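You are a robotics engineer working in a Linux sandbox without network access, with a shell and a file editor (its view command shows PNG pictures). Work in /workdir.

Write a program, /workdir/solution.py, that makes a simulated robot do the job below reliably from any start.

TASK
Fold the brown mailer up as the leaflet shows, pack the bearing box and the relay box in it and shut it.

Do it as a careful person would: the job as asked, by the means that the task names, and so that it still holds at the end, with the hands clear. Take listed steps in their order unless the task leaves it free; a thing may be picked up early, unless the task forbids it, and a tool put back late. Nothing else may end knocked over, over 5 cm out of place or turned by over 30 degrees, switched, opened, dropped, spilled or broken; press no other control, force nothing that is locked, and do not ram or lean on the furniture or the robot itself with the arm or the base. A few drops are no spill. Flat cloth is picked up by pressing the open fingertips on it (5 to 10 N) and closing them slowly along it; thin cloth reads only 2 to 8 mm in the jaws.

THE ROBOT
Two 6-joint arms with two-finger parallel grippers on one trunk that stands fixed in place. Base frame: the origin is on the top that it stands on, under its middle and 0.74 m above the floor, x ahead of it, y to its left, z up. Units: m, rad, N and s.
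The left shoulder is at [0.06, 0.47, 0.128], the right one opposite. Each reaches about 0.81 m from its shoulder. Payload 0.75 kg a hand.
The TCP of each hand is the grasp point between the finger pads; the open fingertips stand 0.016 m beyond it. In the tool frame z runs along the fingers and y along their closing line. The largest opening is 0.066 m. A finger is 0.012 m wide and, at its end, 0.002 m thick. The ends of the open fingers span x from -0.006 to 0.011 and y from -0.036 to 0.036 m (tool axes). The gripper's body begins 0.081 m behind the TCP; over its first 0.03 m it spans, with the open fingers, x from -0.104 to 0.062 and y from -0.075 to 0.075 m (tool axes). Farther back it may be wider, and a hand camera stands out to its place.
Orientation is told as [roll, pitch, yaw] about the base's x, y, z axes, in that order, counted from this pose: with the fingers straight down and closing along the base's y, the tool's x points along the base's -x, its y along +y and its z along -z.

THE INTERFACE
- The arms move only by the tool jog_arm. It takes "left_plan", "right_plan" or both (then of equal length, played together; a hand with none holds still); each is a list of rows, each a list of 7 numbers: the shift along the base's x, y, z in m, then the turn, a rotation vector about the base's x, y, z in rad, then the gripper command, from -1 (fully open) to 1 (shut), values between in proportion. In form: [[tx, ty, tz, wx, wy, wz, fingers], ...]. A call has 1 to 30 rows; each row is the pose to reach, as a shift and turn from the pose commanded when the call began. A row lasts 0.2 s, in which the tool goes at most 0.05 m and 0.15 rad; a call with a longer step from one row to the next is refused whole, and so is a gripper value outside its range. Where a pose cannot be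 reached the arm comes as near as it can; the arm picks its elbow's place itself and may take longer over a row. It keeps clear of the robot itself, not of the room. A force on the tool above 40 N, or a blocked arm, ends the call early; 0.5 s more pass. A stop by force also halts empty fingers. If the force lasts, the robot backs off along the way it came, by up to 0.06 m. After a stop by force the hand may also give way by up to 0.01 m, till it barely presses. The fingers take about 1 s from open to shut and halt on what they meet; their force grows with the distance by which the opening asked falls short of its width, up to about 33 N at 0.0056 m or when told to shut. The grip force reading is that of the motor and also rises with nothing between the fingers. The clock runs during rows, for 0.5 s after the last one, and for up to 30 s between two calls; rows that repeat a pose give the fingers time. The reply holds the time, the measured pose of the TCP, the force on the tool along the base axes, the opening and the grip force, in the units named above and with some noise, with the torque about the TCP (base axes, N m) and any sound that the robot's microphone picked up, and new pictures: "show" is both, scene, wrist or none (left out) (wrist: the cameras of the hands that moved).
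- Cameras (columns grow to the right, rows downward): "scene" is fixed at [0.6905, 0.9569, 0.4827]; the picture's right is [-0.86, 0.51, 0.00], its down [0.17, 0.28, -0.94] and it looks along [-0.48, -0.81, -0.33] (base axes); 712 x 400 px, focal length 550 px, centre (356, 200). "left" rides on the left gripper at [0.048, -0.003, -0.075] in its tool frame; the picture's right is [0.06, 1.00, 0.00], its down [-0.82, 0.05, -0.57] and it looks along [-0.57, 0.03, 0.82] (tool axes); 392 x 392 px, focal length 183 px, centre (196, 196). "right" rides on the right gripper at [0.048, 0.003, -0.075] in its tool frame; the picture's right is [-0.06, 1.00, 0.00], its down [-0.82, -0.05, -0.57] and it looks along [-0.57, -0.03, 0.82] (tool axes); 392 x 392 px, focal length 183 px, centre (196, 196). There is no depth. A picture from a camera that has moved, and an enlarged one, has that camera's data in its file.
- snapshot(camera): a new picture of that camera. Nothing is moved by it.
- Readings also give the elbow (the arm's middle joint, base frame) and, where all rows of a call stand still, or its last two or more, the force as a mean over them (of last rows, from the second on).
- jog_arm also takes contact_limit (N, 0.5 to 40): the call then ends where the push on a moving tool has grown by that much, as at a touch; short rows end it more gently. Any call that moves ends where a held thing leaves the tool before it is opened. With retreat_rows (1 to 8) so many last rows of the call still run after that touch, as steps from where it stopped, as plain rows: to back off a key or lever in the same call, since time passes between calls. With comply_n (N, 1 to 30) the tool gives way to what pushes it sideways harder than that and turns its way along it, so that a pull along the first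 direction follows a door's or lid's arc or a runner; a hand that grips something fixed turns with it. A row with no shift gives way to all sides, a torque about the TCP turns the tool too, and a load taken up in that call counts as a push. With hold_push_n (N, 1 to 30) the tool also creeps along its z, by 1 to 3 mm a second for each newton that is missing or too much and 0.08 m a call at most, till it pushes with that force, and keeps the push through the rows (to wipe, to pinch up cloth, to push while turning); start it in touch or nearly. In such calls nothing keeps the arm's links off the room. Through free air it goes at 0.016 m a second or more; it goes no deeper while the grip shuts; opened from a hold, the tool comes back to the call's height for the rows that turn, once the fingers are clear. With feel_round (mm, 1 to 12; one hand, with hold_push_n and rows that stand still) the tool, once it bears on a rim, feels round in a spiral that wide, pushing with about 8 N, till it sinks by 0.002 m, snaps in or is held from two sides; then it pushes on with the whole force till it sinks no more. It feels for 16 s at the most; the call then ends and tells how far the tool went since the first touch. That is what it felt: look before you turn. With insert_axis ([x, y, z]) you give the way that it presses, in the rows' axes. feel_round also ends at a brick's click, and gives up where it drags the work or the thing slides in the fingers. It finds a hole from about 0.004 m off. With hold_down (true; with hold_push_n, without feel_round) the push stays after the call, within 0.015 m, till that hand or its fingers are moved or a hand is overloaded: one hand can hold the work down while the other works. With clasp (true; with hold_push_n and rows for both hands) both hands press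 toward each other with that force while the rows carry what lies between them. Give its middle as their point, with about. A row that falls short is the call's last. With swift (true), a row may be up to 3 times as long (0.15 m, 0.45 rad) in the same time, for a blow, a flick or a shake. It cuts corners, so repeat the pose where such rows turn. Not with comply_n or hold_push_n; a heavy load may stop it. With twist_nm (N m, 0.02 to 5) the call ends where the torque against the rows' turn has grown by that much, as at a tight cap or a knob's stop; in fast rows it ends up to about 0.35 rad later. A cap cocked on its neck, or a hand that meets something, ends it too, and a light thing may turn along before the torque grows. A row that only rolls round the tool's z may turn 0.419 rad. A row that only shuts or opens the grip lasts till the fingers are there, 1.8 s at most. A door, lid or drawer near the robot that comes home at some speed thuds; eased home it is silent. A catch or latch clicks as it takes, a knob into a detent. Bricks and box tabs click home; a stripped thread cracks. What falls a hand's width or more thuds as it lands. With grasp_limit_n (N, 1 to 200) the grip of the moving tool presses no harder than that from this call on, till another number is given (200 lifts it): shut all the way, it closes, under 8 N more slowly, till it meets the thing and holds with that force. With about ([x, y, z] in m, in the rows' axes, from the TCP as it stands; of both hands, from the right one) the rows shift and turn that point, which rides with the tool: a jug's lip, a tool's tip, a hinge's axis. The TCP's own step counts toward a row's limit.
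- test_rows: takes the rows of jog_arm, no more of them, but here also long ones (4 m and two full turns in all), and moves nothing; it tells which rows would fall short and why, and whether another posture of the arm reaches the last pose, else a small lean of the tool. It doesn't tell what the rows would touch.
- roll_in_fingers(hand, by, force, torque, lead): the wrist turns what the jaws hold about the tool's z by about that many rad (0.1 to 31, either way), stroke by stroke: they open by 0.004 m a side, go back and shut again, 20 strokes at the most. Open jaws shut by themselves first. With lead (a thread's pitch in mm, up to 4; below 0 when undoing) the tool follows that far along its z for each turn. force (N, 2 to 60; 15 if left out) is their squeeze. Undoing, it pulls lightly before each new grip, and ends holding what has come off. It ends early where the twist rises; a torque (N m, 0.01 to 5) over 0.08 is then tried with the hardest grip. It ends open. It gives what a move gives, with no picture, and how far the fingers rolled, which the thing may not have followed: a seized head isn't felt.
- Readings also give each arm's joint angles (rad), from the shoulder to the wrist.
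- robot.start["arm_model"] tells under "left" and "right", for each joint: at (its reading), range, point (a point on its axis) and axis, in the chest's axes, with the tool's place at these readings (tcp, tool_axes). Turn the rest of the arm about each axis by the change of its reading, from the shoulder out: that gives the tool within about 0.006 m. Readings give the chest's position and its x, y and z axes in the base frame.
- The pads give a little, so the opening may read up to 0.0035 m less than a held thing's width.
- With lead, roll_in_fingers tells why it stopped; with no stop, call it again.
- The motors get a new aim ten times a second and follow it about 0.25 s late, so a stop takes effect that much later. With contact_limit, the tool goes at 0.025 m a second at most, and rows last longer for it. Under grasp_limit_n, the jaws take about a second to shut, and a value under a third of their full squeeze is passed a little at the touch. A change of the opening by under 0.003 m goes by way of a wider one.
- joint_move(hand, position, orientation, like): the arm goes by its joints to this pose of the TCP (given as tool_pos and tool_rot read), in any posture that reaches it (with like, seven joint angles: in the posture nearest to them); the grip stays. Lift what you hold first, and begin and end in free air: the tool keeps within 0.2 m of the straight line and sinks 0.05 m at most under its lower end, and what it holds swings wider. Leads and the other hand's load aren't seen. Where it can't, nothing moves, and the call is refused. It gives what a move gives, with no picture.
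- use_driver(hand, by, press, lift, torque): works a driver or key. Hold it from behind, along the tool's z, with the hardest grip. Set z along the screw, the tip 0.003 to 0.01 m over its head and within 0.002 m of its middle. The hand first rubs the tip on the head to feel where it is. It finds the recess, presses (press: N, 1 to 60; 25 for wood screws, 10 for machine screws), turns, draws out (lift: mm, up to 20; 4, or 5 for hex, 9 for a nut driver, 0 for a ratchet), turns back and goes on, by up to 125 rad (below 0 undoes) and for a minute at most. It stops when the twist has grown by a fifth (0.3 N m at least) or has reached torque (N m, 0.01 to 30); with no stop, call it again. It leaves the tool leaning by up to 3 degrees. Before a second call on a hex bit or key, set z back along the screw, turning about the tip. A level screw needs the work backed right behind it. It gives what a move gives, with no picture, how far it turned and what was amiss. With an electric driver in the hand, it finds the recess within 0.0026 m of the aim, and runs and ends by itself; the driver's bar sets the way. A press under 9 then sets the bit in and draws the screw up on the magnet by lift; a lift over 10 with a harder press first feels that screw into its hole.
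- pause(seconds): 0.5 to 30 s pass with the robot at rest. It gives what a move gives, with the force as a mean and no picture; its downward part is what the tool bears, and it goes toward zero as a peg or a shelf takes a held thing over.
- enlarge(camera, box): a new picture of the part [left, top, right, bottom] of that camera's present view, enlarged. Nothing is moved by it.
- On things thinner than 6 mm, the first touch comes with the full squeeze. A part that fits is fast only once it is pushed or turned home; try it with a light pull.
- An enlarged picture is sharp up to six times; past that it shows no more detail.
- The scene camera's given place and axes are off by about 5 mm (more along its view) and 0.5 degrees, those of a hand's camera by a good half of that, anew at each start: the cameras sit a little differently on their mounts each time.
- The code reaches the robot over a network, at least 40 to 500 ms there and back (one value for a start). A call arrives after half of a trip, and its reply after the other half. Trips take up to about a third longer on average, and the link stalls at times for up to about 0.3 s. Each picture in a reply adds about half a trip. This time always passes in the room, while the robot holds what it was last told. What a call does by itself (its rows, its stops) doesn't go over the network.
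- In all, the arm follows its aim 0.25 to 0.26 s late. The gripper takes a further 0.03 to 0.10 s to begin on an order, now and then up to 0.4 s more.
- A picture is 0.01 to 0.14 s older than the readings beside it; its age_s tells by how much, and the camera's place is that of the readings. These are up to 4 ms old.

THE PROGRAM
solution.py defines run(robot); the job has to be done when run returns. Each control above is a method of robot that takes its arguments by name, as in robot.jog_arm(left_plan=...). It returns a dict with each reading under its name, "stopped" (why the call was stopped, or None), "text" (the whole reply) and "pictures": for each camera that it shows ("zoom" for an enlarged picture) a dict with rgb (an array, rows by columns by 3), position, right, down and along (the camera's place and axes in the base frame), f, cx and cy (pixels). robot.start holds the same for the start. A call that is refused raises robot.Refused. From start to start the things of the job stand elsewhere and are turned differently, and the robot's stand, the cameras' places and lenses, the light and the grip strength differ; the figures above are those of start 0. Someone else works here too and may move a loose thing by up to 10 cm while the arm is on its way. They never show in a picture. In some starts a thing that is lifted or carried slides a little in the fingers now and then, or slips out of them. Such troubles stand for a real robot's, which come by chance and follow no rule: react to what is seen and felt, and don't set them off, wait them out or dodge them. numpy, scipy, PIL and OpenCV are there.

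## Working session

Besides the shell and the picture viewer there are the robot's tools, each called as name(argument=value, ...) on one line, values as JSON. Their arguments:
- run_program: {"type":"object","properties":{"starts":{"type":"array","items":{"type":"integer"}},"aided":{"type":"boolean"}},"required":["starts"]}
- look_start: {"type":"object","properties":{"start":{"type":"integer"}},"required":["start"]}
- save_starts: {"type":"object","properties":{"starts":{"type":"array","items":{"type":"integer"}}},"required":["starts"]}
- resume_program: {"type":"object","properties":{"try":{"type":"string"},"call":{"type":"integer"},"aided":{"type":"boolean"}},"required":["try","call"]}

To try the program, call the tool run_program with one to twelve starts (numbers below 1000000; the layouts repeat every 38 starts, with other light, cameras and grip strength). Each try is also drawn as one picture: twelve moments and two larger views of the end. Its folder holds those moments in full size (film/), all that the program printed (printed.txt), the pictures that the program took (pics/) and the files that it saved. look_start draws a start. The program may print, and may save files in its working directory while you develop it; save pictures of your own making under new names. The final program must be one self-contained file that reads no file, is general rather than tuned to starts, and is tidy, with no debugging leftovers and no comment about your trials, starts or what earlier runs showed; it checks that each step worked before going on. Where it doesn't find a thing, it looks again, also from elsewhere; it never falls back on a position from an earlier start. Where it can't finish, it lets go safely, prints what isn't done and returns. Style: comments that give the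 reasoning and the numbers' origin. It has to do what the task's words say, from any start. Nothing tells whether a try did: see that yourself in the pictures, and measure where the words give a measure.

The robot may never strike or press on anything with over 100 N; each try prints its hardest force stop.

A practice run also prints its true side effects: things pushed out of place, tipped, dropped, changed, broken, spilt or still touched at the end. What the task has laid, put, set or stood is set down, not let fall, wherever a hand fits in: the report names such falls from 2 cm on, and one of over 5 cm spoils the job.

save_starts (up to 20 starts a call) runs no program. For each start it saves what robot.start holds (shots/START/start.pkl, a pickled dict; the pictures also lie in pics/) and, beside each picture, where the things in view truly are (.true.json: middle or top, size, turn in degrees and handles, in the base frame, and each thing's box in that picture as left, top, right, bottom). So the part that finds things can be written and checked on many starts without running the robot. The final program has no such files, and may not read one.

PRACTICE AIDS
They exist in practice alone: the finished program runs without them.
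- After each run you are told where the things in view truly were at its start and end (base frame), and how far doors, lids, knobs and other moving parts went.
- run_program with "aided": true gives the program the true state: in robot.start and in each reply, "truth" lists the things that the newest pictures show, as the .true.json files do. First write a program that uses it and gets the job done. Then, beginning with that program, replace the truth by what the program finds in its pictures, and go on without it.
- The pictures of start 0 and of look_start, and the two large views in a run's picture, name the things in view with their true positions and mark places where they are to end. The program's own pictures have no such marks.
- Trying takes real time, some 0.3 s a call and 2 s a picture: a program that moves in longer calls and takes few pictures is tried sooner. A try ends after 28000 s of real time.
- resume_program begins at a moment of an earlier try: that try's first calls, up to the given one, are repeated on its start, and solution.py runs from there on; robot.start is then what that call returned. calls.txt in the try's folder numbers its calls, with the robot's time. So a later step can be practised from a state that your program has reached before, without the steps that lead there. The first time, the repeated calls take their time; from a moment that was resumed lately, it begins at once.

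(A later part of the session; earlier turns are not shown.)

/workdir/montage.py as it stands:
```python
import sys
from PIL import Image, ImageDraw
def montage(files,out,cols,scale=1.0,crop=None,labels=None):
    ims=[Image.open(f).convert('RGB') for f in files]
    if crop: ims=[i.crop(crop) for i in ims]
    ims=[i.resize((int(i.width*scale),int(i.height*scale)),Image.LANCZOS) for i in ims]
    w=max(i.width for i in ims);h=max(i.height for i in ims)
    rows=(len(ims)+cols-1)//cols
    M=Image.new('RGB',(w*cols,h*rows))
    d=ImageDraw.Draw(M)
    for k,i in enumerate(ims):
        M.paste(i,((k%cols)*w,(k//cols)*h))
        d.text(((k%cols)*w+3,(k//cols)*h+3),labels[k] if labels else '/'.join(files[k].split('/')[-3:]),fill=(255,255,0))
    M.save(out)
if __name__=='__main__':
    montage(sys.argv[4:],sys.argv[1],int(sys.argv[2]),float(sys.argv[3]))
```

```bash
cd /workdir && sed -n 1,318p src/p3_move.py; sed -n 786,840p src/p4_job.py; cat mk.sh; cat show.sh
```

```text
# -------------------------------------------------------------------- moving

NO_PUSH = (0, 0, 0)
OPEN = 66


class Goal(namedtuple("Goal", "x y z spin out back gap finger push",
                      defaults=(0, 0, 0, OPEN, 0, NO_PUSH))):
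    """A pose of the fingertips, told for the left hand; the right hand mirrors it in x.

    At spin 0 the jaws close along y, at 90 along x. The hand leans away from the
    mailer's middle by out and toward the lid by back. finger says which point is
    meant: 0 is between the fingertips; 1 is the front (spin 0) or outer (spin 90)
    fingertip and -1 the other one. push is the force to exert there.
    """

    def but(self, **changes):
        return self._replace(**changes)

    def by(self, x=0, y=0, z=0, **changes):
        return self._replace(x=self.x + x, y=self.y + y, z=self.z + z, **changes)

    def toward(self, other, share):
        return Goal(*(a + (np.asarray(b) - a) * share for a, b in zip(self, other)))

    @property
    def place(self):
        return np.array(self[:3], float)

    @property
    def axes(self):
        return Rotation.from_euler("XYZ", [-self.back, self.out, self.spin], True).as_matrix()

    @property
    def point(self):
        """The point that is meant, in tool axes: the fingertips end 16 mm beyond the TCP."""
        return np.array([2.5, self.finger * self.gap / 2, 16])


def leaning(axes):
    back, out, spin = Rotation.from_matrix(axes).as_euler("XYZ", True)
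    return dict(spin=wrap(spin - 40) + 40, out=out, back=-back)


class Arm:
    """One arm's kinematics, with its sag, friction and softness made up for."""

    JOINTS = [0, 1, 3, 4, 5, 6]                              # the third reading is no joint
    SAG = np.array([0, 2.8, 2, 12, 8, 0]) * 1e-3             # rad per N m of own weight
    FRICTION = np.array([3, 9, 8, 4.5, 4.7, 3.5]) * 1e-3     # rad by which a joint trails
    SOFTNESS = np.array([20, 3.8, 4, 16, 26, 100]) * 1e-3    # rad per N m of load
    BACKMOST = -0.22    # rad; a wall can stand so near that the upper arm meets it at -0.3

    def __init__(self, start, name):
        self.name, self.side, self.mark = name, *((1, "+") if name == "left" else (-1, "-"))
        model = start["arm_model"][name]
        chest = pose(np.array(start["chest axes"]).T, np.array(start["chest position"]) * 1000)
        self.zero = np.array(model["at"])[self.JOINTS]
        self.range = np.array(model["range"])[self.JOINTS]
        self.points = carry(chest, np.array(model["point"])[self.JOINTS] * 1000)
        self.axes = unit(np.array(model["axis"])[self.JOINTS] @ chest[:3, :3].T)
        axes = Rotation.from_matrix(chest[:3, :3] @ np.array(model["tool_axes"]).T).as_matrix()
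        self.tool = pose(axes, carry(chest, np.array(model["tcp"]) * 1000))
        self.offsets, self.mount = np.zeros(6), np.eye(4)    # found by Rig.calibrate
        self.goal = Goal(0, 0, 0)
        self.read(start)
        self.rest()
        self.commanded = self.forward(self.joints - 0.8 * self.sag(self.joints))[0]

    def forward(self, joints):
        """The tool's pose, and each joint's point and axis."""
        frame, points, axes = np.eye(4), [], []
        for point, axis, angle in zip(self.points, self.axes, joints - self.zero):
            points.append(carry(frame, point))
            axes.append(frame[:3, :3] @ axis)
            frame = frame @ hinge(point, axis * angle)
        return frame @ self.tool, np.array(points), np.array(axes)

    def solve(self, target, joints):
        for _ in range(40):
            tool, points, axes = self.forward(joints)
            error = np.r_[(target - tool)[:3, 3] / 1000, turn_between(tool, target)]
            if abs(error).max() < 1e-5:
                break
            slopes = np.c_[np.cross(axes, tool[:3, 3] - points) / 1000, axes]
            step = np.linalg.solve(slopes @ slopes.T + 1e-6 * np.eye(6), slopes @ error)
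            joints = joints + step * min(1, 0.4 / abs(step).max())
        return joints

    def sag(self, joints):
        tool, points, axes = self.forward(joints)
        masses = ((1, 0.8, 0.3 * points[1] + 0.7 * points[2]), (2, 0.75, (points[2] + points[4]) / 2),
                  (5, 0.9, points[4] + 90 * tool[:3, 2] - 10 * tool[:3, 0]))
        return self.SAG * sum((np.cross(centre - points, -9.81e-3 * kg * Z_AXIS) * axes).sum(1)
                              * (np.arange(6) <= link) for link, kg, centre in masses)

    def read(self, reply):
        axes = Rotation.from_euler("xyz", reply[self.name + "_tool_rot"]).as_matrix() * (-1, 1, -1)
        self.reading = pose(axes, np.array(reply[self.name + "_tool_pos"]) * 1000)
        coarse = np.array(reply[self.name + "_joint angles"])[self.JOINTS]
        fine = self.solve(self.reading, coarse)
        self.joints = fine if abs(fine - coarse).max() < 0.02 else coarse
        self.width = reply[self.name + "_grip_width"] * 1000
        self.actual = self.forward(self.joints + self.offsets)[0]

    def rest(self):
        """Take the place where the hand is as its aim."""
        self.aim, self.aimed_joints = self.actual, self.joints
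        self.goal = self.goal.but(push=NO_PUSH)
        self.lead, self.bias = np.zeros(6), np.zeros(3)

    def pose_of(self, goal, frame):
        flip = np.array([self.side, 1, 1])
        axes = flip[:, None] * goal.axes * (1, -self.side, -1)
        return frame @ pose(axes, goal.place * flip - axes @ (goal.point * (1, self.side, 1)))

    def goal_of(self, tool, frame, **changes):
        goal, flip, local = self.goal.but(**changes), np.array([self.side, 1, 1]), inverse(frame) @ tool
        x, y, z = carry(local, goal.point * (1, self.side, 1)) * flip
        axes = flip[:, None] * local[:3, :3] * (1, -self.side, -1)
        return goal.but(x=x, y=y, z=z, **leaning(axes))

    def hulls(self):
        """Corners of boxes round the gripper, the wrist and the forearm."""
        points, cube = self.forward(self.joints + self.offsets)[1], grid(*[(-35, 35)] * 3)
        body = np.r_[grid((-104, 62), (-75, 75), (-81, -150)), grid((0,), (-36, 36), (16,))]
        links = ((carry(self.actual, (0, 0, -150)), points[4]), (points[4], points[2]))
        return [carry(self.actual, body)] + [np.r_[a + cube, b + cube] for a, b in links]

    def command(self, goal, frame):
        """The pose to ask for so that the fingertips truly reach the goal and push there."""
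        for _ in range(6):
            self.goal, self.aim = goal, self.pose_of(goal, frame)
            target = pose(self.aim[:3, :3], self.aim[:3, 3] + self.bias)
            joints = self.solve(target, self.aimed_joints + self.offsets) - self.offsets
            # Leaning the hand inward brings the upper arm forward, about degree for degree.
            strain = np.degrees(self.BACKMOST - joints[1])
            if strain < 0.3:
                break
            goal = goal.but(out=goal.out - min(20, strain))
        joints = np.clip(joints, self.range[:, 0] + 0.05, self.range[:, 1] - 0.05)
        self.lead = np.clip(self.lead + 5 * (joints - self.aimed_joints), -self.FRICTION, self.FRICTION)
        self.aimed_joints = joints
        tool, points, axes = self.forward(joints + self.offsets)
        force = frame[:3, :3] @ np.multiply(goal.push, (self.side, 1, 1))
        levers = (carry(tool, goal.point * (1, self.side, 1)) - points) / 1000
        torques = (np.cross(levers, force) * axes).sum(1)
        return self.forward(joints + self.lead - self.sag(joints) + self.SOFTNESS * torques)[0]


# Where the mailer is worked on: between the arms, its lid toward the robot, and
# just far enough out for a hand that leans back by 57 degrees to clear the mast.
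BENCH = on_table(210, 0, 90)
HOME = Goal(160, -10, 130, out=15)    # clear of the mailer in any shape, and in full view of it


class Rig:
    """The two arms and the cameras, and what is believed about the mailer."""

    def __init__(self, robot):
        self.robot = robot
        self.arms = self.left, self.right = Arm(robot.start, "left"), Arm(robot.start, "right")
        self.scene = View(robot.start["pictures"]["scene"], camera_pose(robot.start["pictures"]["scene"]))
        self.mailer = Mailer(BENCH)
        self.tones, self.views = {}, []
        self.clicks = self.stops = 0

    def other(self, arm):
        return self.right if arm is self.left else self.left

    def call(self, control, **arguments):
        reply = getattr(self.robot, control)(**arguments)
        self.clicks += sum(line.count("click") for line in reply["text"].splitlines()
                           if line.startswith("heard"))
        if "left_tool_pos" in reply:
            for arm in self.arms:
                arm.read(reply)
        return reply

    def wait(self, seconds):
        self.call("pause", seconds=seconds)

    def here(self, arm, frame=None, **changes):
        """The hand's last goal, moved to where the fingertips have really got."""
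        frame = self.mailer.frame if frame is None else frame
        x, y, z = arm.goal_of(arm.actual, frame).place
        return arm.goal_of(arm.aim, frame).but(x=x, y=y, z=z, **changes)

    def go(self, plans, speed=125, dwell=0, trim=0, frame=None, **options):
        """Move hands through their goals at speed mm/s; False if something stopped them.

        dwell is the number of rows (0.2 s) to stay at the end. With trim, that share
        of the error left at the end is taken off the moves that follow.
        """
        frame = self.mailer.frame if frame is None else frame
        paths = {}
        for arm, goals in plans.items():
            goals, paths[arm] = [goals] if isinstance(goals, Goal) else goals, []
            last = arm.goal_of(arm.aim, frame, finger=goals[0].finger)
            for goal in goals:
                # A row takes at most 7.5 degrees, 14 mm of opening and 8 N.
                count = int(0.999 * max(
                    norm(goal.place - last.place) * 5 / speed, abs(goal.gap - last.gap) / 14,
                    norm(np.subtract(goal[3:6], last[3:6])) / 7.5,
                    norm(np.subtract(goal.push, last.push)) / 8)) + 1
                paths[arm] += [last.toward(goal, (k + 1) / count) for k in range(count)]
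                last = goal
        count = max(map(len, paths.values())) + dwell
        rows = [{arm: (arm.command(path[min(k, len(path) - 1)], frame), arm.goal.gap)
                 for arm, path in paths.items()} for k in range(count)]
        arrived = self.play(rows, options)
        for arm in plans:
            if arrived:
                arm.bias = np.clip(arm.bias + trim * (arm.aim - arm.actual)[:3, 3], -25, 25)
        return arrived

    def play(self, rows, options):
        """Send rows, each {arm: (pose, opening)}, in calls of 30."""
        while rows:
            rows = self.in_short_steps(rows)
            batch, plans = rows[:30], {}
            for arm in batch[0]:
                plans[arm.name + "_plan"] = [
                    np.r_[(row[arm][0] - arm.commanded)[:3, 3] / 1000,
                          turn_between(arm.commanded, row[arm][0]),
                          np.clip(1 - 2 * row[arm][1] / OPEN, -1, 1)].round(6).tolist() for row in batch]
            reply = self.call("jog_arm", **plans, **options)
            if not reply["stopped"] and "out of reach" not in reply["text"]:
                for arm in batch[0]:
                    arm.commanded = batch[-1][arm][0]
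                rows = rows[30:]
                continue
            standing = {arm: (arm.commanded, arm.goal.gap) for arm in self.arms}
            for arm in self.arms:
                arm.commanded = arm.reading
            # A panel that gives way between the jaws is reported as a lost hold: carry on.
            lost = re.search(r"row (\d+).*left the tool", reply["text"])
            if not lost:
                for arm in self.arms:
                    arm.rest()
                self.stops += 1
                if self.stops > 3:
                    raise Failed("the hands keep being stopped")
                return False
            rows = [{**standing, **row} for row in rows[min(int(lost[1]), len(rows) - 1):]]
        return True

    @staticmethod
    def in_short_steps(rows):
        """Split every step that exceeds the interface's 50 mm or 0.15 rad."""
        result, last = [], {arm: arm.commanded for arm in rows[0]}
        for row in rows:
            moves = {arm: (turn_between(last[arm], row[arm][0]), (row[arm][0] - last[arm])[:3, 3])
                     for arm in row}
            count = int(max(max(norm(spin) / 0.147, norm(shift) / 49) for spin, shift in moves.values())) + 1
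            for share in np.arange(1, count + 1) / count:
                result.append({arm: (pose(turn(spin * share) @ last[arm][:3, :3],
                                          last[arm][:3, 3] + shift * share), row[arm][1])
                               for arm, (spin, shift) in moves.items()})
            last = {arm: row[arm][0] for arm in row}
        return result

    def press(self, goals, force, frame=None):
        """Set fingertips down on a surface and press; the joints' give sets the force."""
        frame = self.mailer.frame if frame is None else frame
        for height in (30, 20, 20):
            self.go({arm: [goal.by(z=height), goal.by(z=8)] for arm, goal in goals.items()},
                    trim=0.6, frame=frame)
            if all(norm((arm.aim - arm.actual)[:2, 3]) < 2.5 for arm in goals):
                break
        self.go({arm: [goal.by(z=1), goal.but(push=(0, 0, -8))] for arm, goal in goals.items()},
                20, frame=frame)
        for arm in goals:
            # Aiming at where the surface turned out to be is no way back up: the friction stays as it is.
            lead = arm.lead
            arm.command(self.here(arm, frame), frame)
            arm.lead = lead
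        self.go({arm: arm.goal.but(push=force) for arm in goals}, frame=frame)

    def lift(self, arms, height=40, frame=None, **options):
        """Take the push off first, or the hand's spring would flick the work away."""
        eased = {arm: self.here(arm, frame, push=NO_PUSH) for arm in arms}
        self.go({arm: [goal, goal.by(z=height)] for arm, goal in eased.items()}, frame=frame, **options)

    def hand_view(self, arm):
        picture = self.call("snapshot", camera=arm.name)["pictures"][arm.name]
        camera = arm.actual @ inverse(arm.reading) @ camera_pose(picture) @ arm.mount
        return View(picture, camera, self.tones.get(arm.name), self.other(arm).hulls()[:1])

    def scene_view(self, middle=None):
        """The scene camera, enlarged to 0.9 mm a pixel like a hand's camera."""
        middle = carry(self.mailer.frame, (0, 30, 60)) if middle is None else middle
        half = np.array([320, 180]) * self.scene.focal / norm(middle - self.scene.camera[:3, 3])
        half = np.minimum(half, self.scene.centre)
        pixel = np.clip(self.scene.project(middle), half, 2 * self.scene.centre - half)
        box = [int(value) for value in (*(pixel - half), *(pixel + half))]
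        picture = self.call("enlarge", camera="scene", box=box)["pictures"]["zoom"]
        hulls = self.left.hulls() + self.right.hulls()
        return View(picture, self.scene.camera, self.tones.get("scene"), hulls)

    def stand_back(self, arms):
        self.go({arm: HOME for arm in arms}, 175, dwell=1, trim=0.5, frame=BENCH)

    def look(self, arms, expected=None, move=True, wary=False):
        """Update the belief from these hands' cameras and the scene camera; gives the creases' angles."""
        if move:
            self.stand_back(arms)
        for enough in (0.38, 0.35, 0.3):
            self.views = [self.hand_view(arm) for arm in arms] + [self.scene_view()]
            mailer, agreement = recognise(self.views, self.mailer, expected or {}, wary)
            if agreement > enough:
                self.mailer = mailer
                return mailer.angles
            self.go({arm: self.here(arm).by(z=25) for arm in arms}, dwell=1)
        raise Failed("the mailer was not found in the expected shape")

        self.go(both((20, 55, 0)))

    def withdraw(self):
        """Let go of everything and take the hands up and away."""
        self.stops = 0
        eased = {arm: self.here(arm, BENCH, push=NO_PUSH) for arm in self.arms}
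        self.go({arm: [goal, goal.but(gap=min(OPEN, arm.width + 20))] for arm, goal in eased.items()},
                frame=BENCH, grasp_limit_n=200)
        self.go({arm: [arm.goal.but(z=max(arm.goal.z, 130)), HOME.by(x=20, z=40)] for arm in self.arms},
                frame=BENCH)

    def steps(self):
        return [
            ("find the blank", self.calibrate),
            ("bring it between the arms", self.fetch_blank),
            ("fold the front wall", self.fold_front),
            ("fold the left ears", lambda: self.fold_ears(self.left)),
            ("fold the right ears", lambda: self.fold_ears(self.right)),
            ("raise the back wall", self.raise_back),
            ("roll the left side wall", self.left_side),
            ("roll the right side wall", self.right_side),
            ("set the tray straight", self.square_tray),
            ("pack the boxes", self.pack),
            ("fold the wings", self.fold_wings),
            ("fold the tuck flap", self.fold_flap),
            ("lower the lid", self.lower_lid),
            ("tuck the flap in", self.tuck),
            ("press the mailer shut", self.press_shut),
        ]


def run(robot):
    job = Job(robot)
    steps = job.steps()
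    try:
        while steps:
            job.stops = 0
            steps[0][1]()
            steps.pop(0)
        print("The mailer is folded, packed and shut.")
    except Exception as trouble:    # whatever went wrong, the hands must still let go
        print("Stopped: %s. Not done: %s." % (trouble, "; ".join(name for name, _ in steps)))
    try:
        job.withdraw()
    except robot.Refused as trouble:
        print("The hands could not be taken away: %s" % trouble)
cd /workdir; cat src/p[1-4]*.py > dev/sol.py; python3 -m py_compile dev/sol.py
cat > /workdir/solution.py <<F
import sys; sys.path.insert(0,'/workdir/dev')
from h import *
def run(robot): go(robot,$1)
F
cd /workdir; N=${1:-$(ls runs | tail -1 | cut -c1-3)}; date; for R in runs/${N}_*; do echo "## $R"; cat $R/out.txt; echo; done
python3 montage.py pics/m1.png 2 0.8 $(for R in runs/${N}_*; do ls $R/pics/*zoom.png | tail -1; done)
```

```bash
cd /workdir && cat dev/h.py; cat dev/ed.py; cat dev/pst.py dev/fmax.py; cat > solution.py <<'E'
def run(robot):
    s = robot.start
    print(s["text"][:1500])
    r = robot.enlarge(camera="scene", box=[200,80,520,260])
    robot.snapshot(camera="right")
    r = robot.snapshot(camera="scene")
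    for t in r["truth"]:
        if any(k in t["name"] for k in ("back", "lid")) or t["name"] == "brown mailer": print({k:v for k,v in t.items() if k!='box'})
E
```

```text
import sys,pickle,glob,time,traceback
import sol
from sol import *
np.set_printoptions(precision=1,suppress=True,linewidth=200)
TN={'front wall':'front','back wall':'back','lid':'lid','tuck flap':'flap'}
for a,b in(('right','+'),('left','-')):
    for c,d in(('front ear','front ear'),('back ear','back ear'),('lid wing','wing'),('outer wall','outer'),('wall top','top'),('inner wall','inner')): TN[a+' '+c]=d+b
def sh(k): return k.replace('ront ','').replace('ack e','e')
class Dev(Job):
    cheat=False;holder=None
    def __init__(s,robot):
        s.n=0;s.tang={};s.things={};s.shown={};s.Mt=None;s.pics={};s.note(robot.start);s.Ms=s.Mt;super().__init__(robot)
    def __getstate__(s): return {k:v for k,v in s.__dict__.items() if k not in('robot','r')}
    def note(s,r):
        if 'truth' not in r: return
        s.fresh=[]
        for t in r['truth']:
            n=t['name'].replace('brown mailer ','')
            if n in TN: s.tang[TN[n]]=t['now'];s.fresh.append(TN[n])
            else: s.things[n]=t
            if n=='brown mailer': s.Mt=on_table(t['centre'][0]*1e3,t['centre'][1]*1e3,t['yaw']);s.tilt=t.get('tilt')
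    def call(s,c,**k):
        r=super().call(c,**k);s.n+=1;s.note(r)
        extra=[l for l in r['text'].split('\n') if not l.startswith(('left_','right_','chest','time_s','stops so far','hardest')) and 'joints allow' not in l] if c in('jog_arm','pause') else []
        st=[f for f in traceback.extract_stack() if f.filename.endswith('sol.py') and f.name not in('go','play','call','<lambda>')]
        w='/'.join('%s:%d'%(f.name,f.lineno) for f in st[-2:])
        if extra and not re.search('click, click|lock_tabs.*left the tool',w+str(extra)): s.k=getattr(s,'k',0)+1;s.k<9 and print('  !!',s.n,w,[e[:90] for e in extra])
        if c in('jog_arm','pause'):
            s.t=r['time_s'];F=s.mailer.frame;o=[]
            for a in s.arms:
                if a.name+'_plan' in k:
                    p=a.goal_of(a.actual,F).place;q=a.goal_of(a.aim,F).place
                    o.append('%s%s e%s F%s w%.0f'%(a.mark,p.round().astype(int),(p-q).round().astype(int),(np.array(r[a.name+'_force'])@F[:3,:3]*[a.side,1,1]).round().astype(int),a.width))
                    if a.joints[1]<-.27: print('  posture',s.n,w,a.joints[1].round(2))
            ch=' '.join('%s=%.0f'%(sh(n),v) for n,v in s.tang.items() if abs(v-s.shown.get(n,0))>=1.5 and not s.shown.update({n:v}))
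            if s.Mt is not None:
                D=inverse(s.Ms)@s.Mt
                if norm(D[:2,3])>1.9 or abs(yaw_of(D))>1.1 or s.tilt: ch+=' dM(%.0f %.0f %.0f) t%s'%(*D[:2,3],yaw_of(D),s.tilt);s.Ms=s.Mt
            print(s.n,w,*o,'|',ch,*['!!']*len(extra),file=LOG)
        else: s.pics[k['camera']]=list(r['pictures'].values())[0]
        return r
    def hand_view(s,arm):
        v=super().hand_view(arm);v.src=(s.pics[arm.name],v.camera,v.tone,s.other(arm).hulls()[:1]);return v
    def scene_view(s,m=None):
        v=super().scene_view(m);v.src=(s.pics['scene'],v.camera,v.tone,s.left.hulls()+s.right.hulls());return v
def go(robot,src=None,first=0,last=99,cheat=False,fn=None):
    global LOG
    sys.stdout=open('out.txt','w',buffering=1);LOG=open('log.txt','w',buffering=1)
    if src:
        import os
        c=[pickle.load(open(f,'rb')) for f in glob.glob('/workdir/runs/%s/state_%02d_*'%(src,first-1))]
        j=min(c,key=lambda j:norm(j.left.reading[:3,3]-np.array(robot.start['left_tool_pos'])*1e3)+norm(j.right.reading[:3,3]-np.array(robot.start['right_tool_pos'])*1e3)+abs(j.t-robot.start['time_s']))
        j.robot=robot;j.note(robot.start)
        for a in j.arms: a.read(robot.start)
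    else: j=Dev(robot)
    m0,f0=sol.recognise,sol.find_item
    def match(views,guess,expected,*a):
        t=time.process_time();m,q=m0(views,guess,expected,*a);t=time.process_time()-t
        pickle.dump(dict(views=[v.src for v in views],guess=guess,expected=expected,args=a,Mt=j.Mt,tang=dict(j.tang),est=m,D=getattr(j,'D',None)),open('look_%03d.pkl'%j.n,'wb'))
        o='look %d q%.2f %.0fs M(%.0f %.0f %.0f) '%(j.n,q,t,*m.frame[:2,3],yaw_of(m.frame))+' '.join('%s=%.0f'%(sh(n),m.angles[n]) for n in expected)
        if j.Mt is not None:
            D=inverse(j.D@j.Mt)@m.frame
            o+=' err(%.1f %.1f %.1f) '%(*D[:2,3],yaw_of(D))+' '.join('%s:%.0f/%.0f'%(sh(n),m.angles[n],v) for n,v in j.tang.items() if abs(v-m.angles[n])>3.5)
            if cheat:
                if norm(D[:2,3])>2.5 or abs(yaw_of(D))>1.3: m=Mailer(j.D@j.Mt,m.angles)
                m=m.folded({n:(v if abs(v)>1 else 0) for n,v in j.tang.items()});q=1
        print(o,file=LOG);return m,q
    def find_item(view,item,zone,*a):
        r=f0(view,item,zone,*a);t=j.things.get(item.name)
        pickle.dump(dict(view=view.src,item=item,args=a,true=t),open('item_%03d.pkl'%j.n,'wb'))
        print('item',j.n,item.name[:5],r and 'm%.1f %s %.0f'%r,t and r and 'err %s %.0f'%(r.place-j.D[:2,3]-np.array(t['centre'][:2])*1e3,wrap(r.yaw-t['yaw'],90)),t and t['centre'],t and t.get('tilt') or '',file=LOG)
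        return r
    sol.recognise=match;sol.find_item=find_item
    if fn: return fn(j)
    for i,(name,f) in enumerate(j.steps()):
        if not first<=i<=last: continue
        print('==',i,name,file=LOG)
        j.stops=0
        try: f()
        except Exception as e:
            print('FAILED',i,name,j.n,repr(e))
            if not isinstance(e,Failed): traceback.print_exc(file=sys.stdout)
            j.scene_view();return
        if i==0 and j.Mt is not None:
            j.D=pose(np.eye(3),j.mailer.frame[:3,3]-j.Mt[:3,3]);print('cal',j.D[:2,3],'%.1f'%wrap(yaw_of(j.mailer.frame)-yaw_of(j.Mt)),*[x for a in j.arms for x in((a.offsets*1e3).round().astype(int),a.mount[:3,3])])
        j.wait(.5);pickle.dump(j,open('state_%02d_%d.pkl'%(i,j.n),'wb'));print('ok%d@%d'%(i,j.n),end=' ',flush=True)
    if last>50: j.withdraw()
    j.scene_view();print('DONE t=%.0f'%j.t)
def sub(p,a,b,n=1):
    p='/workdir/'+p;s=open(p).read()
    assert s.count(a)>=1,(p,a[:60]); assert n==0 or s.count(a)==n,(p,a[:60],s.count(a))
    open(p,'w').write(s.replace(a,b))
def between(p,a,z,b):
    p='/workdir/'+p;s=open(p).read();i=s.index(a);k=s.index(z,i+1) if z else len(s)
    open(p,'w').write(s[:i]+b+s[k:])
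P1,P2,P3,P4='src/p1_geo.py','src/p2_see.py','src/p3_move.py','src/p4_job.py'
import re,glob,sys,collections
import numpy as np
D=collections.defaultdict(list)
for f in sorted(sum([glob.glob('/workdir/runs/%s_start*/log.txt'%r) for r in sys.argv[1:]],[])):
    L=open(f).read().split('\n')
    for i,l in enumerate(L[:-1]):
        m=re.match(r'\d+ (\w+):\d+/press:(\d+)',l); n=re.match(r'\d+ (\w+):\d+/press:(\d+)',L[i+1])
        if m and not n:
            P=lambda l:{a:(np.array(p.split(),int),np.array(e.split(),int),np.array(F.split(),int)) for a,p,e,F in re.findall(r'([+-])\[([^\]]*)\] e\[([^\]]*)\] F\[([^\]]*)\]',l)}
            a,b=P(L[i-1]),P(l)
            for k in b:
                if k in a: D[f.split('/')[3][:3],m[1]].append((k,a[k][1][2],a[k][2][2],b[k][2][2]))
for k,v in D.items():
    v.sort(key=lambda r:r[1])
    by=collections.defaultdict(list)
    for r in v: by[r[1]].append(r[3])
    print(k,' '.join('e%d:%.0f(%d)'%(e,np.mean(x),len(x)) for e,x in by.items()))
import re,glob,sys,collections
import numpy as np
D=collections.defaultdict(list)
for f in sorted(sum([glob.glob('/workdir/runs/%s_start*/log.txt'%r) for r in sys.argv[1:]],[])):
    for l in open(f):
        for F in re.findall(r'F\[([^\]]*)\]',l):
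            D[re.sub(r':\d+','',l.split()[1])].append(np.linalg.norm(np.array(F.split(),int)))
for k,v in D.items():
    if max(v)>29: print(k,np.sort(v)[-8:].round().astype(int))
```

resume_program(try="082_start33", call=192, aided=true)

```text
start 33: the program ran to its end; ended at 377 s after 3 calls; force stops 0; side effects: spares mailer front is still touched; spares mailer flap is still touched; spares mailer left back ear is still touched; picture: runs/083_start33/film.png
truly, at the start (base frame, m): brown mailer middle [0.223, -0.076, 0.002], turned 105.0 degrees; bearing box middle [0.219, -0.383, 0.008], turned -54.0 degrees; brown mailer inside top [0.219, -0.077, 0.003], turned 105.0 degrees; relay box middle [0.092, 0.198, 0.009], turned 95.0 degrees; brown mailer right front ear middle [0.273, 0.055, 0.002], turned to -0.0 degrees (shut 90.0, open 0.0); brown mailer front wall middle [0.303, -0.054, 0.002], turned to 0.0 degrees (shut 90.0, open 0.0); brown mailer right outer wall middle [0.191, 0.043, 0.002], turned to -0.0 degrees (shut 90.0, open 0.0); brown mailer right wall top middle [0.183, 0.075, 0.002], turned to 0.0 degrees (shut 90.0, open 0.0); brown mailer right inner wall middle [0.174, 0.106, 0.002], turned to 0.0 degrees (shut 90.0, open 0.0); brown mailer left front ear middle [0.332, -0.164, 0.002], turned to -0.0 degrees (shut 90.0, open 0.0); brown mailer left inner wall middle [0.272, -0.257, 0.002], turned to 0.0 degrees (shut 90.0, open 0.0); brown mailer right back ear middle [0.114, 0.013, 0.002], turned to 0.0 degrees (shut 90.0, open 0.0); brown mailer back wall middle [0.142, -0.097, 0.002], turned to -0.0 degrees (shut 90.0, open 0.0); brown mailer left wall top middle [0.263, -0.226, 0.002], turned to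 0.0 degrees (shut 90.0, open 0.0); brown mailer left outer wall middle [0.255, -0.194, 0.002], turned to -0.0 degrees (shut 90.0, open 0.0); brown mailer left back ear middle [0.173, -0.207, 0.002], turned to 0.0 degrees (shut 90.0, open 0.0)
truly, at the end (base frame, m): brown mailer middle [0.314, 0.002, 0.007], turned 92.0 degrees; bearing box middle [0.219, -0.383, 0.008], turned -54.0 degrees; brown mailer inside top [0.31, 0.002, 0.008], turned 92.0 degrees; relay box middle [0.092, 0.198, 0.009], turned 95.0 degrees; brown mailer left back ear middle [0.24, -0.092, 0.039], turned to 83.7 degrees (shut 90.0, open 0.0); brown mailer right front ear middle [0.34, 0.093, 0.029], turned to 94.4 degrees (shut 90.0, open 0.0); brown mailer front wall middle [0.367, 0.006, 0.036], turned to 92.6 degrees (shut 90.0, open 0.0); brown mailer left outer wall middle [0.32, -0.121, 0.013], turned to 0.3 degrees (shut 90.0, open 0.0); brown mailer left front ear middle [0.347, -0.083, 0.038], turned to 93.7 degrees (shut 90.0, open 0.0); brown mailer left wall top middle [0.321, -0.153, 0.015], turned to -0.5 degrees (shut 90.0, open 0.0); brown mailer right outer wall middle [0.309, 0.125, 0.002], turned to 3.1 degrees (shut 90.0, open 0.0); brown mailer back wall middle [0.231, -0.001, 0.011], turned to 7.4 degrees (shut 90.0, open 0.0); brown mailer left lid wing middle [0.154, -0.107, 0.028], turned to 0.6 degrees (shut 90.0, open 0.0); brown mailer left inner wall middle [0.322, -0.184, 0.025], turned to 16.3 degrees (shut 90.0, open 0.0); brown mailer right wall top middle [0.308, 0.158, 0.002], turned to 0.9 degrees (shut 90.0, open 0.0); brown mailer right back ear middle [0.232, 0.088, 0.029], turned to 94.3 degrees (shut 90.0, open 0.0)
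truly, parts that move: brown mailer right front ear turns from 90 (shut) to 0 (open) degrees: -0 at the start, -28.6 to 158.6 on the way, 94.4 at the end; brown mailer front wall turns from 90 (shut) to 0 (open) degrees: 0 at the start, 0 to 148.6 on the way, 92.6 at the end; brown mailer right outer wall turns from 90 (shut) to 0 (open) degrees: -0 at the start, -0.2 to 3.1 on the way, 3.1 at the end; brown mailer right wall top turns from 90 (shut) to 0 (open) degrees: 0 at the start, 0 to 5.2 on the way, 0.9 at the end; brown mailer right inner wall turns from 90 (shut) to 0 (open) degrees: 0 at the start, 0 to 40.3 on the way, 15.5 at the end; brown mailer left front ear turns from 90 (shut) to 0 (open) degrees: -0 at the start, -28.6 to 158.9 on the way, 93.7 at the end; brown mailer left inner wall turns from 90 (shut) to 0 (open) degrees: 0 at the start, 0 to 41.4 on the way, 16.3 at the end; brown mailer right back ear turns from 90 (shut) to 0 (open) degrees: 0 at the start, 0 to 172 on the way, 94.3 at the end
time_s: 376.2
left_tool_pos: [0.3644, 0.0513, 0.053]
left_tool_rot: [-0.01, -0.51, -1.513]
left_force: [22.1, -13.3, -0.2]
left_moment: [-0.21, -0.33, -0.08]
left_grip_width: 0.0023
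left_grip_force: 32.9
left_joint angles: [0.819, 0.431, 0.0, 1.656, 0.506, 0.721, -1.026]
left_elbow: [0.183, 0.3393, 0.3759]
right_tool_pos: [0.2624, -0.0923, 0.0643]
right_tool_rot: [0.014, -0.041, -0.07]
right_force: [3.1, -4.6, -2.5]
right_moment: [0.55, -0.69, 0.32]
right_grip_width: 0.0023
right_grip_force: 33.2
right_joint angles: [1.094, 0.325, 0.0, 1.691, -0.035, 1.098, 1.178]
right_elbow: [0.1302, -0.3349, 0.393]
left joints allow a turn about the tool's z of: [1.92, -4.014]
right joints allow a turn about the tool's z of: [1.745, -4.189]
chest position: [-0.0001, 0.0, 0.128]
chest axes: [[1.0, 0.0, 0.0], [0.0, 1.0, 0.0], [0.0, 0.0, 1.0]]
{'name': 'brown mailer', 'centre': [0.314, 0.002, 0.007], 'size': [0.186, 0.108, 0.003], 'yaw': 92.0, 'tilt': 3, 'foot_top_z': [0.0, 0.013]}
{'name': 'brown mailer left back ear', 'centre': [0.24, -0.092, 0.039], 'handles': [[0.246, -0.093, 0.056]], 'moves': 'turns', 'axis': [-0.99, -0.04, 0.13], 'pivot': [0.234, -0.091, 0.016], 'now': 83.7, 'shut_open': [90.0, 0.0]}
{'name': 'brown mailer back wall', 'centre': [0.231, -0.001, 0.011], 'moves': 'turns', 'axis': [-0.04, 1.0, -0.05], 'pivot': [0.26, 0.0, 0.007], 'now': 7.4, 'shut_open': [90.0, 0.0]}
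{'name': 'brown mailer left lid wing', 'centre': [0.154, -0.107, 0.028], 'handles': [[0.144, -0.128, 0.031]], 'moves': 'turns', 'axis': [-0.99, -0.03, 0.15], 'pivot': [0.155, -0.086, 0.027], 'now': 0.6, 'shut_open': [90.0, 0.0]}
{'name': 'brown mailer right back ear', 'centre': [0.232, 0.088, 0.029], 'handles': [[0.238, 0.088, 0.047]], 'moves': 'turns', 'axis': [0.99, 0.04, -0.13], 'pivot': [0.227, 0.089, 0.006], 'now': 94.3, 'shut_open': [90.0, 0.0]}
```

```bash
cd /workdir && ls runs/083_start33/pics | tail -6; python3 montage.py /tmp/m.png 2 1.0 $(ls runs/083_start33/pics/*.png | tail -3); for r in 076_start87 076_start88 076_start90 075_start8*; do grep -A16 "== 5" runs/$r/log.txt | cut -c1-200; done
```

```text
230_zoom.json
230_zoom.png
231_right.json
231_right.png
232_scene.json
232_scene.png
== 5 raise the back wall
199 look:826/stand_back:821 +[157  23 130] e[-1  2  0] F[ 0  0 -7] w66 -[162  15 129] e[ 0  0 -1] F[-10  -7   0] w63 | 
look 202 q0.57 0s M(238 2 89)  err(-0.5 -0.0 -0.1) 
203 raise_back:1296 +[ 44 -55  88] e[-1  2  2] F[8 6 1] w30 | 
204 raise_back:1297 +[ 44 -57  34] e[-1 -1 -2] F[0 0 5] w2 |  dM(0 -2 -0) t0
205 raise_back:1299 +[  45 -147   38] e[ 0 -3  1] F[ 8 11  0] w2 -[161 -41 129] e[ 0  1 -1] F[ 8  6 -3] w63 | front=87 dM(1 -91 1) t1
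look 207 q0.59 0s M(328 -1 90)  err(-3.0 2.8 -0.4) 
208 raise_back:1305 -[ 90 116  68] e[0 3 2] F[12  1 -1] w30 |  dM(0 0 0) t1
209 raise_back:1306 -[91 87 26] e[ 1 -3 -1] F[2 0 4] w2 | bear-=90 dM(-1 0 0) t1
210 raise_back:1315 +[ 55 -24  34] e[  9 -97  -2] F[ -6 -15   1] w2 -[90 94 46] e[  0 -62   8] F[10  7  2] w2 | front=92 back=26 dM(6 29 4) t3
211 raise_back:1315 +[54 62 34] e[  9 -11  -2] F[ -5 -13   2] w2 -[ 90 157  44] e[0 1 6] F[16 12 11] w2 | front=91 back=59 dM(4 85 -0) t0
212 raise_back:1317 +[ 48 -56  34] e[ 3 -1  0] F[-9 -8  1] w2 -[94 17 32] e[  4 -10  -4] F[13  6 16] w2 | back=90 bear-=87 dM(4 -0 -0) t0
213 raise_back:1319 +[ 48 -57  33] e[ 0 -1  0] F[-12  -7  -4] w2 -[94 15 31] e[ 0 -2 -2] F[11  6 19] w2 | front=88 back=93
214 raise_back:1320 +[ 69 -59  82] e[ 1 -3 -2] F[ 0  0 -8] w36 | 
215 look:826/stand_back:821 +[155 -13 127] e[ 3 -4 -3] F[-9 -6 -1] w66 | 
look 217 q0.60 0s M(217 10 94) back=93 lid=0 err(1.8 0.4 -0.4) bear-:94/88
218 wait:700 | 
== 5 raise the back wall
206 look:826/stand_back:821 +[169  23 129] e[ 0  1 -1] F[-3 -3 -5] w66 -[152  34 131] e[1 0 1] F[ 2  1 -6] w66 | 
look 209 q0.60 0s M(248 -7 92)  err(0.0 0.6 0.3) 
210 raise_back:1296 +[ 42 -57  89] e[-3 -1  3] F[8 6 0] w30 | 
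211 raise_back:1297 +[ 45 -53  34] e[ 0  2 -1] F[1 2 2] w2 |  dM(-1 2 0) t0
212 raise_back:1299 +[  48 -137   38] e[ 1 -1  2] F[ 9 10  1] w2 -[155 -23 129] e[ 0  0 -1] F[ 6  7 -3] w66 | front=87 dM(5 -82 -2) t1
look 214 q0.57 0s M(326 -0 90)  err(-0.5 2.0 0.2) 
215 raise_back:1305 -[ 91 112  68] e[ 1 -1  2] F[10  0 -1] w30 |  dM(0 -1 0) t1
216 raise_back:1306 -[92 88 26] e[ 2 -2 -1] F[4 0 2] w2 | bear-=90 dM(-1 0 0) t1
217 raise_back:1315 +[ 56 -30  34] e[  10 -100   -1] F[ -4 -16   2] w2 -[88 93 45] e[ -1 -62   7] F[9 8 1] w2 | front=92 back=26 dM(7 26 3) t3
218 raise_back:1315 +[58 58 33] e[ 12 -13  -2] F[ 3 -9 -1] w2 -[ 87 156  45] e[-2  2  8] F[15 12 12] w2 | front=91 back=59 dM(5 86 -0) t0
219 raise_back:1317 +[ 49 -55  34] e[4 0 0] F[-6 -9  2] w2 -[94 18 32] e[ 4 -9 -4] F[20 10 17] w2 | back=93 dM(4 1 -0) t0
220 raise_back:1319 +[ 50 -56  34] e[ 0 -1  0] F[-12  -8  -2] w2 -[94 18 32] e[-1  0  0] F[13  7 23] w2 | front=88
221 raise_back:1320 +[ 69 -56  81] e[ 0 -1 -3] F[-1  0 -8] w36 |  dM(2 -1 -0) t0
222 look:826/stand_back:821 +[151 -10 127] e[ 3 -2 -3] F[-9 -6 -2] w66 | 
look 224 q0.58 0s M(216 13 93) back=93 lid=0 err(-0.5 0.5 0.1) bear-:94/88
225 wait:700 | 
== 5 raise the back wall
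261 look:826/stand_back:821 +[162  -6 132] e[0 0 2] F[ 4  3 -4] w66 -[157  -7 129] e[ 0  1 -1] F[-7 -4 -2] w64 | 
look 264 q0.57 0s M(213 -2 90)  err(0.3 -0.9 -0.3) 
265 raise_back:1296 +[ 44 -64  88] e[-1 -1  2] F[7 6 0] w30 | 
266 raise_back:1297 +[ 45 -58  34] e[ 0  0 -2] F[3 2 4] w2 |  dM(0 -2 -0) t0
267 raise_back:1299 +[  47 -171   37] e[-1  1  1] F[ 8 11  1] w2 -[157 -66 131] e[-1 -1  1] F[3 2 1] w64 |  dM(4 -113 -0) t1
look 269 q0.61 0s M(323 -0 89)  err(-0.2 3.8 -0.1) 
270 raise_back:1305 -[ 90 113  69] e[0 0 2] F[10  0 -1] w30 |  dM(0 0 -1) t1
271 raise_back:1306 -[90 88 26] e[ 0 -2 -1] F[-1  0  2] w2 | bear-=90 dM(-1 -0 1) t1
272 raise_back:1315 +[ 54 -27  34] e[  10 -123   -2] F[ -5 -17   1] w2 -[91 91 46] e[ -2 -86   8] F[6 8 1] w2 | back=26 front=93 dM(6 26 4) t3
273 raise_back:1315 +[52 81 34] e[  9 -15  -2] F[ -1 -15   1] w2 -[ 93 174  45] e[ 0 -4  7] F[14  9 12] w2 | back=58 bear-=88 dM(6 106 1) t0
274 raise_back:1317 +[ 47 -55  34] e[2 1 0] F[ 0 -3  9] w3 -[96 14 31] e[  6 -12  -5] F[17  9 17] w2 | back=93
275 raise_back:1319 +[ 47 -57  33] e[ 0 -3  0] F[-7 -5  0] w2 -[96 14 31] e[0 0 0] F[13  7 20] w2 | front=88 dM(2 -0 -0) t0
276 raise_back:1320 +[ 67 -55  81] e[ 1 -1 -3] F[-2  0 -7] w36 | 
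277 look:826/stand_back:821 +[153 -33 127] e[ 2 -1 -3] F[-8 -7 -1] w66 | 
look 279 q0.55 0s M(195 7 94) back=93 lid=0 err(0.7 0.4 0.0) bear-:95/87
280 wait:700 | 
runs/075_start82/log.txt:== 5 raise the back wall
runs/075_start82/log.txt-205 look:818/stand_back:813 +[168   6 129] e[ 0  0 -1] F[-9 -4  1] w66 -[154  16 129] e[ 1  1 -1] F[-2 -3 -3] w66 | 
runs/075_start82/log.txt-look 208 q0.58 0s M(230 -7 91)  err(0.1 -0.5 0.4) 
runs/075_start82/log.txt-209 raise_back:1272 +[ 45 -67  89] e[ 0 -2  3] F[10  7  1] w30 | 
runs/075_start82/log.txt-210 raise_back:1273 +[ 46 -57  36] e[1 1 1] F[ 1 -1  6] w2 | 
runs/075_start82/log.txt-211 raise_back:1275 +[  47 -156   37] e[-1  0  1] F[11 11  0] w2 -[154 -43 130] e[0 0 0] F[ 7  7 -4] w66 | front=82 dM(2 -97 -1) t0
runs/075_start82/log.txt-look 213 q0.59 0s M(327 -2 90)  err(0.6 -0.6 -0.2) 
runs/075_start82/log.txt-214 raise_back:1281 -[ 89 112  70] e[-1 -1  3] F[10  0  1] w30 | 
runs/075_start82/log.txt-215 raise_back:1282 -[90 90 27] e[ 0  0 -1] F[2 1 6] w2 | bear-=90
runs/075_start82/log.txt-216 raise_back:1289 +[ 55 -23  36] e[  7 -95   1] F[ -7 -17   2] w2 -[88 95 46] e[  0 -61   8] F[15 10  1] w2 | front=92 back=28 dM(5 27 3) t2
runs/075_start82/log.txt-217 raise_back:1289 +[55 61 36] e[  7 -11   1] F[ 3 -8  1] w2 -[ 87 155  47] e[-1 -1  9] F[16 11 16] w2 | back=59 dM(5 82 -0) t0
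runs/075_start82/log.txt-218 raise_back:1291 +[ 47 -54  36] e[2 1 0] F[-10  -8   0] w2 -[95 14 33] e[  5 -13  -3] F[15  5 19] w2 | bear-=87 back=93 dM(2 2 1) t0
runs/075_start82/log.txt-219 raise_back:1292 +[ 48 -56  36] e[ 0 -2  0] F[-13  -8  -3] w2 -[95 14 33] e[0 0 0] F[15 10 20] w2 | front=88
runs/075_start82/log.txt-220 raise_back:1293 +[ 68 -53  82] e[ 0  1 -4] F[ 0  0 -8] w36 | 
runs/075_start82/log.txt-221 look:818/stand_back:813 +[153  -8 127] e[ 0  1 -3] F[-11  -6  -1] w66 | 
runs/075_start82/log.txt-look 223 q0.43 9s M(216 8 94) back=93 lid=0 err(1.9 0.6 0.7) front:82/88 bear-:95/87
runs/075_start82/log.txt-224 wait:692 | 
--
runs/075_start84/log.txt:== 5 raise the back wall
runs/075_start84/log.txt-194 look:818/stand_back:813 +[162  -3 131] e[-2  0  1] F[-1  1 -6] w66 -[156 -12 130] e[0 0 0] F[-10  -6  -1] w66 | 
runs/075_start84/log.txt-look 197 q0.61 0s M(212 -3 89)  err(-0.2 -0.2 0.6) 
runs/075_start84/log.txt-198 raise_back:1272 +[ 46 -58  87] e[1 0 1] F[9 6 1] w30 | 
runs/075_start84/log.txt-199 raise_back:1273 +[ 45 -55  35] e[ 0  1 -1] F[3 1 3] w2 | 
runs/075_start84/log.txt-200 raise_back:1275 +[  53 -170   39] e[1 0 2] F[ 9 11  1] w2 -[156 -70 131] e[ 0 -1  1] F[ 6  5 -2] w66 |  dM(8 -117 2) t1
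runs/075_start84/log.txt-look 202 q0.59 0s M(327 -0 90)  err(-0.5 1.7 -0.4) 
runs/075_start84/log.txt-203 raise_back:1281 -[ 89 113  68] e[-1  1  1] F[10  1  0] w30 |  dM(0 0 -1) t1
runs/075_start84/log.txt-204 raise_back:1282 -[91 90 27] e[1 0 0] F[-3 -1  3] w2 | bear-=90 dM(0 -1 -0) t1
runs/075_start84/log.txt-205 raise_back:1289 +[ 54 -25  35] e[  9 -97   0] F[ -4 -14   1] w2 -[91 94 47] e[  0 -61   9] F[8 8 1] w2 | front=93 back=26 dM(5 28 4) t4
runs/075_start84/log.txt-206 raise_back:1289 +[53 61 35] e[  8 -11  -1] F[ -3 -13   0] w2 -[ 91 155  46] e[1 1 8] F[15 11 11] w2 | back=59 dM(3 85 1) t0
runs/075_start84/log.txt-207 raise_back:1291 +[ 47 -55  35] e[2 1 0] F[-6 -7  1] w2 -[96 14 32] e[  6 -13  -5] F[16  8 16] w2 | front=91 back=93 bear-=88
runs/075_start84/log.txt-208 raise_back:1292 +[ 48 -58  35] e[ 1 -3  0] F[-9 -8  0] w2 -[95 14 31] e[-1  0  0] F[13  7 19] w2 | front=88 dM(2 -0 -1) t0
runs/075_start84/log.txt-209 raise_back:1293 +[ 67 -56  83] e[ 0 -1 -2] F[-1  0 -8] w36 | 
runs/075_start84/log.txt-210 look:818/stand_back:813 +[153 -11 127] e[ 1 -1 -3] F[-9 -7 -1] w66 | 
runs/075_start84/log.txt-look 212 q0.56 0s M(217 8 93) back=93 lid=0 err(0.2 0.7 0.1) bear-:96/88
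runs/075_start84/log.txt-213 wait:692 | 
--
runs/075_start85/log.txt:== 5 raise the back wall
runs/075_start85/log.txt-204 look:818/stand_back:813 +[160  -4 129] e[ 0 -1 -1] F[ 0 -1 -6] w66 -[160 -16 129] e[ 1  2 -1] F[-7 -2 -1] w66 | 
runs/075_start85/log.txt-look 207 q0.60 0s M(209 1 87)  err(0.3 -0.7 -0.6) 
runs/075_start85/log.txt-208 raise_back:1272 +[ 43 -53  91] e[-2  1  4] F[8 7 0] w30 | 
runs/075_start85/log.txt-209 raise_back:1273 +[ 47 -55  34] e[ 2 -1 -1] F[ 0 -2  5] w2 |  dM(2 0 -0) t0
runs/075_start85/log.txt-210 raise_back:1275 +[  53 -171   37] e[ 1 -1  1] F[ 8 11  0] w2 -[157 -75 132] e[0 1 2] F[ 7  7 -4] w66 |  dM(4 -118 1) t1
runs/075_start85/log.txt-look 212 q0.62 0s M(325 -0 89)  err(-2.2 1.0 -0.1) 
runs/075_start85/log.txt-213 raise_back:1281 -[ 92 112  66] e[2 0 0] F[11  1  0] w30 |  dM(0 -1 -0) t1
runs/075_start85/log.txt-214 raise_back:1282 -[92 87 25] e[ 2 -3 -2] F[2 1 2] w2 | bear-=89 dM(0 0 -0) t1
runs/075_start85/log.txt-215 raise_back:1289 +[ 55 -26  34] e[ 12 -97  -1] F[ -4 -16   2] w2 -[93 92 48] e[  0 -60  10] F[14 10 -1] w2 | front=93 back=25 dM(4 28 5) t5
runs/075_start85/log.txt-216 raise_back:1289 +[54 60 34] e[ 10 -10  -2] F[ 5 -8  1] w3 -[ 93 155  44] e[0 3 6] F[18 12  8] w2 | back=59 dM(5 84 -0) t0
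runs/075_start85/log.txt-217 raise_back:1291 +[ 47 -56  34] e[2 0 0] F[ -7 -10   3] w3 -[95 17 31] e[  5 -10  -6] F[19 10 12] w2 | back=92 dM(3 -0 -1) t0
runs/075_start85/log.txt-218 raise_back:1292 +[ 48 -58  34] e[ 1 -2  0] F[-14  -9  -2] w2 -[94 17 31] e[-1  0  0] F[11  7 20] w2 | front=89
runs/075_start85/log.txt-219 raise_back:1293 +[ 68 -57  81] e[ 0 -1 -3] F[-1  0 -8] w36 | 
runs/075_start85/log.txt-220 look:818/stand_back:813 +[154  -8 128] e[ 3  1 -2] F[-10  -7   0] w66 | 
runs/075_start85/log.txt-look 222 q0.60 0s M(216 9 93) back=93 lid=0 err(0.6 0.3 -0.2) bear-:94/90
runs/075_start85/log.txt-223 wait:692 | 
```

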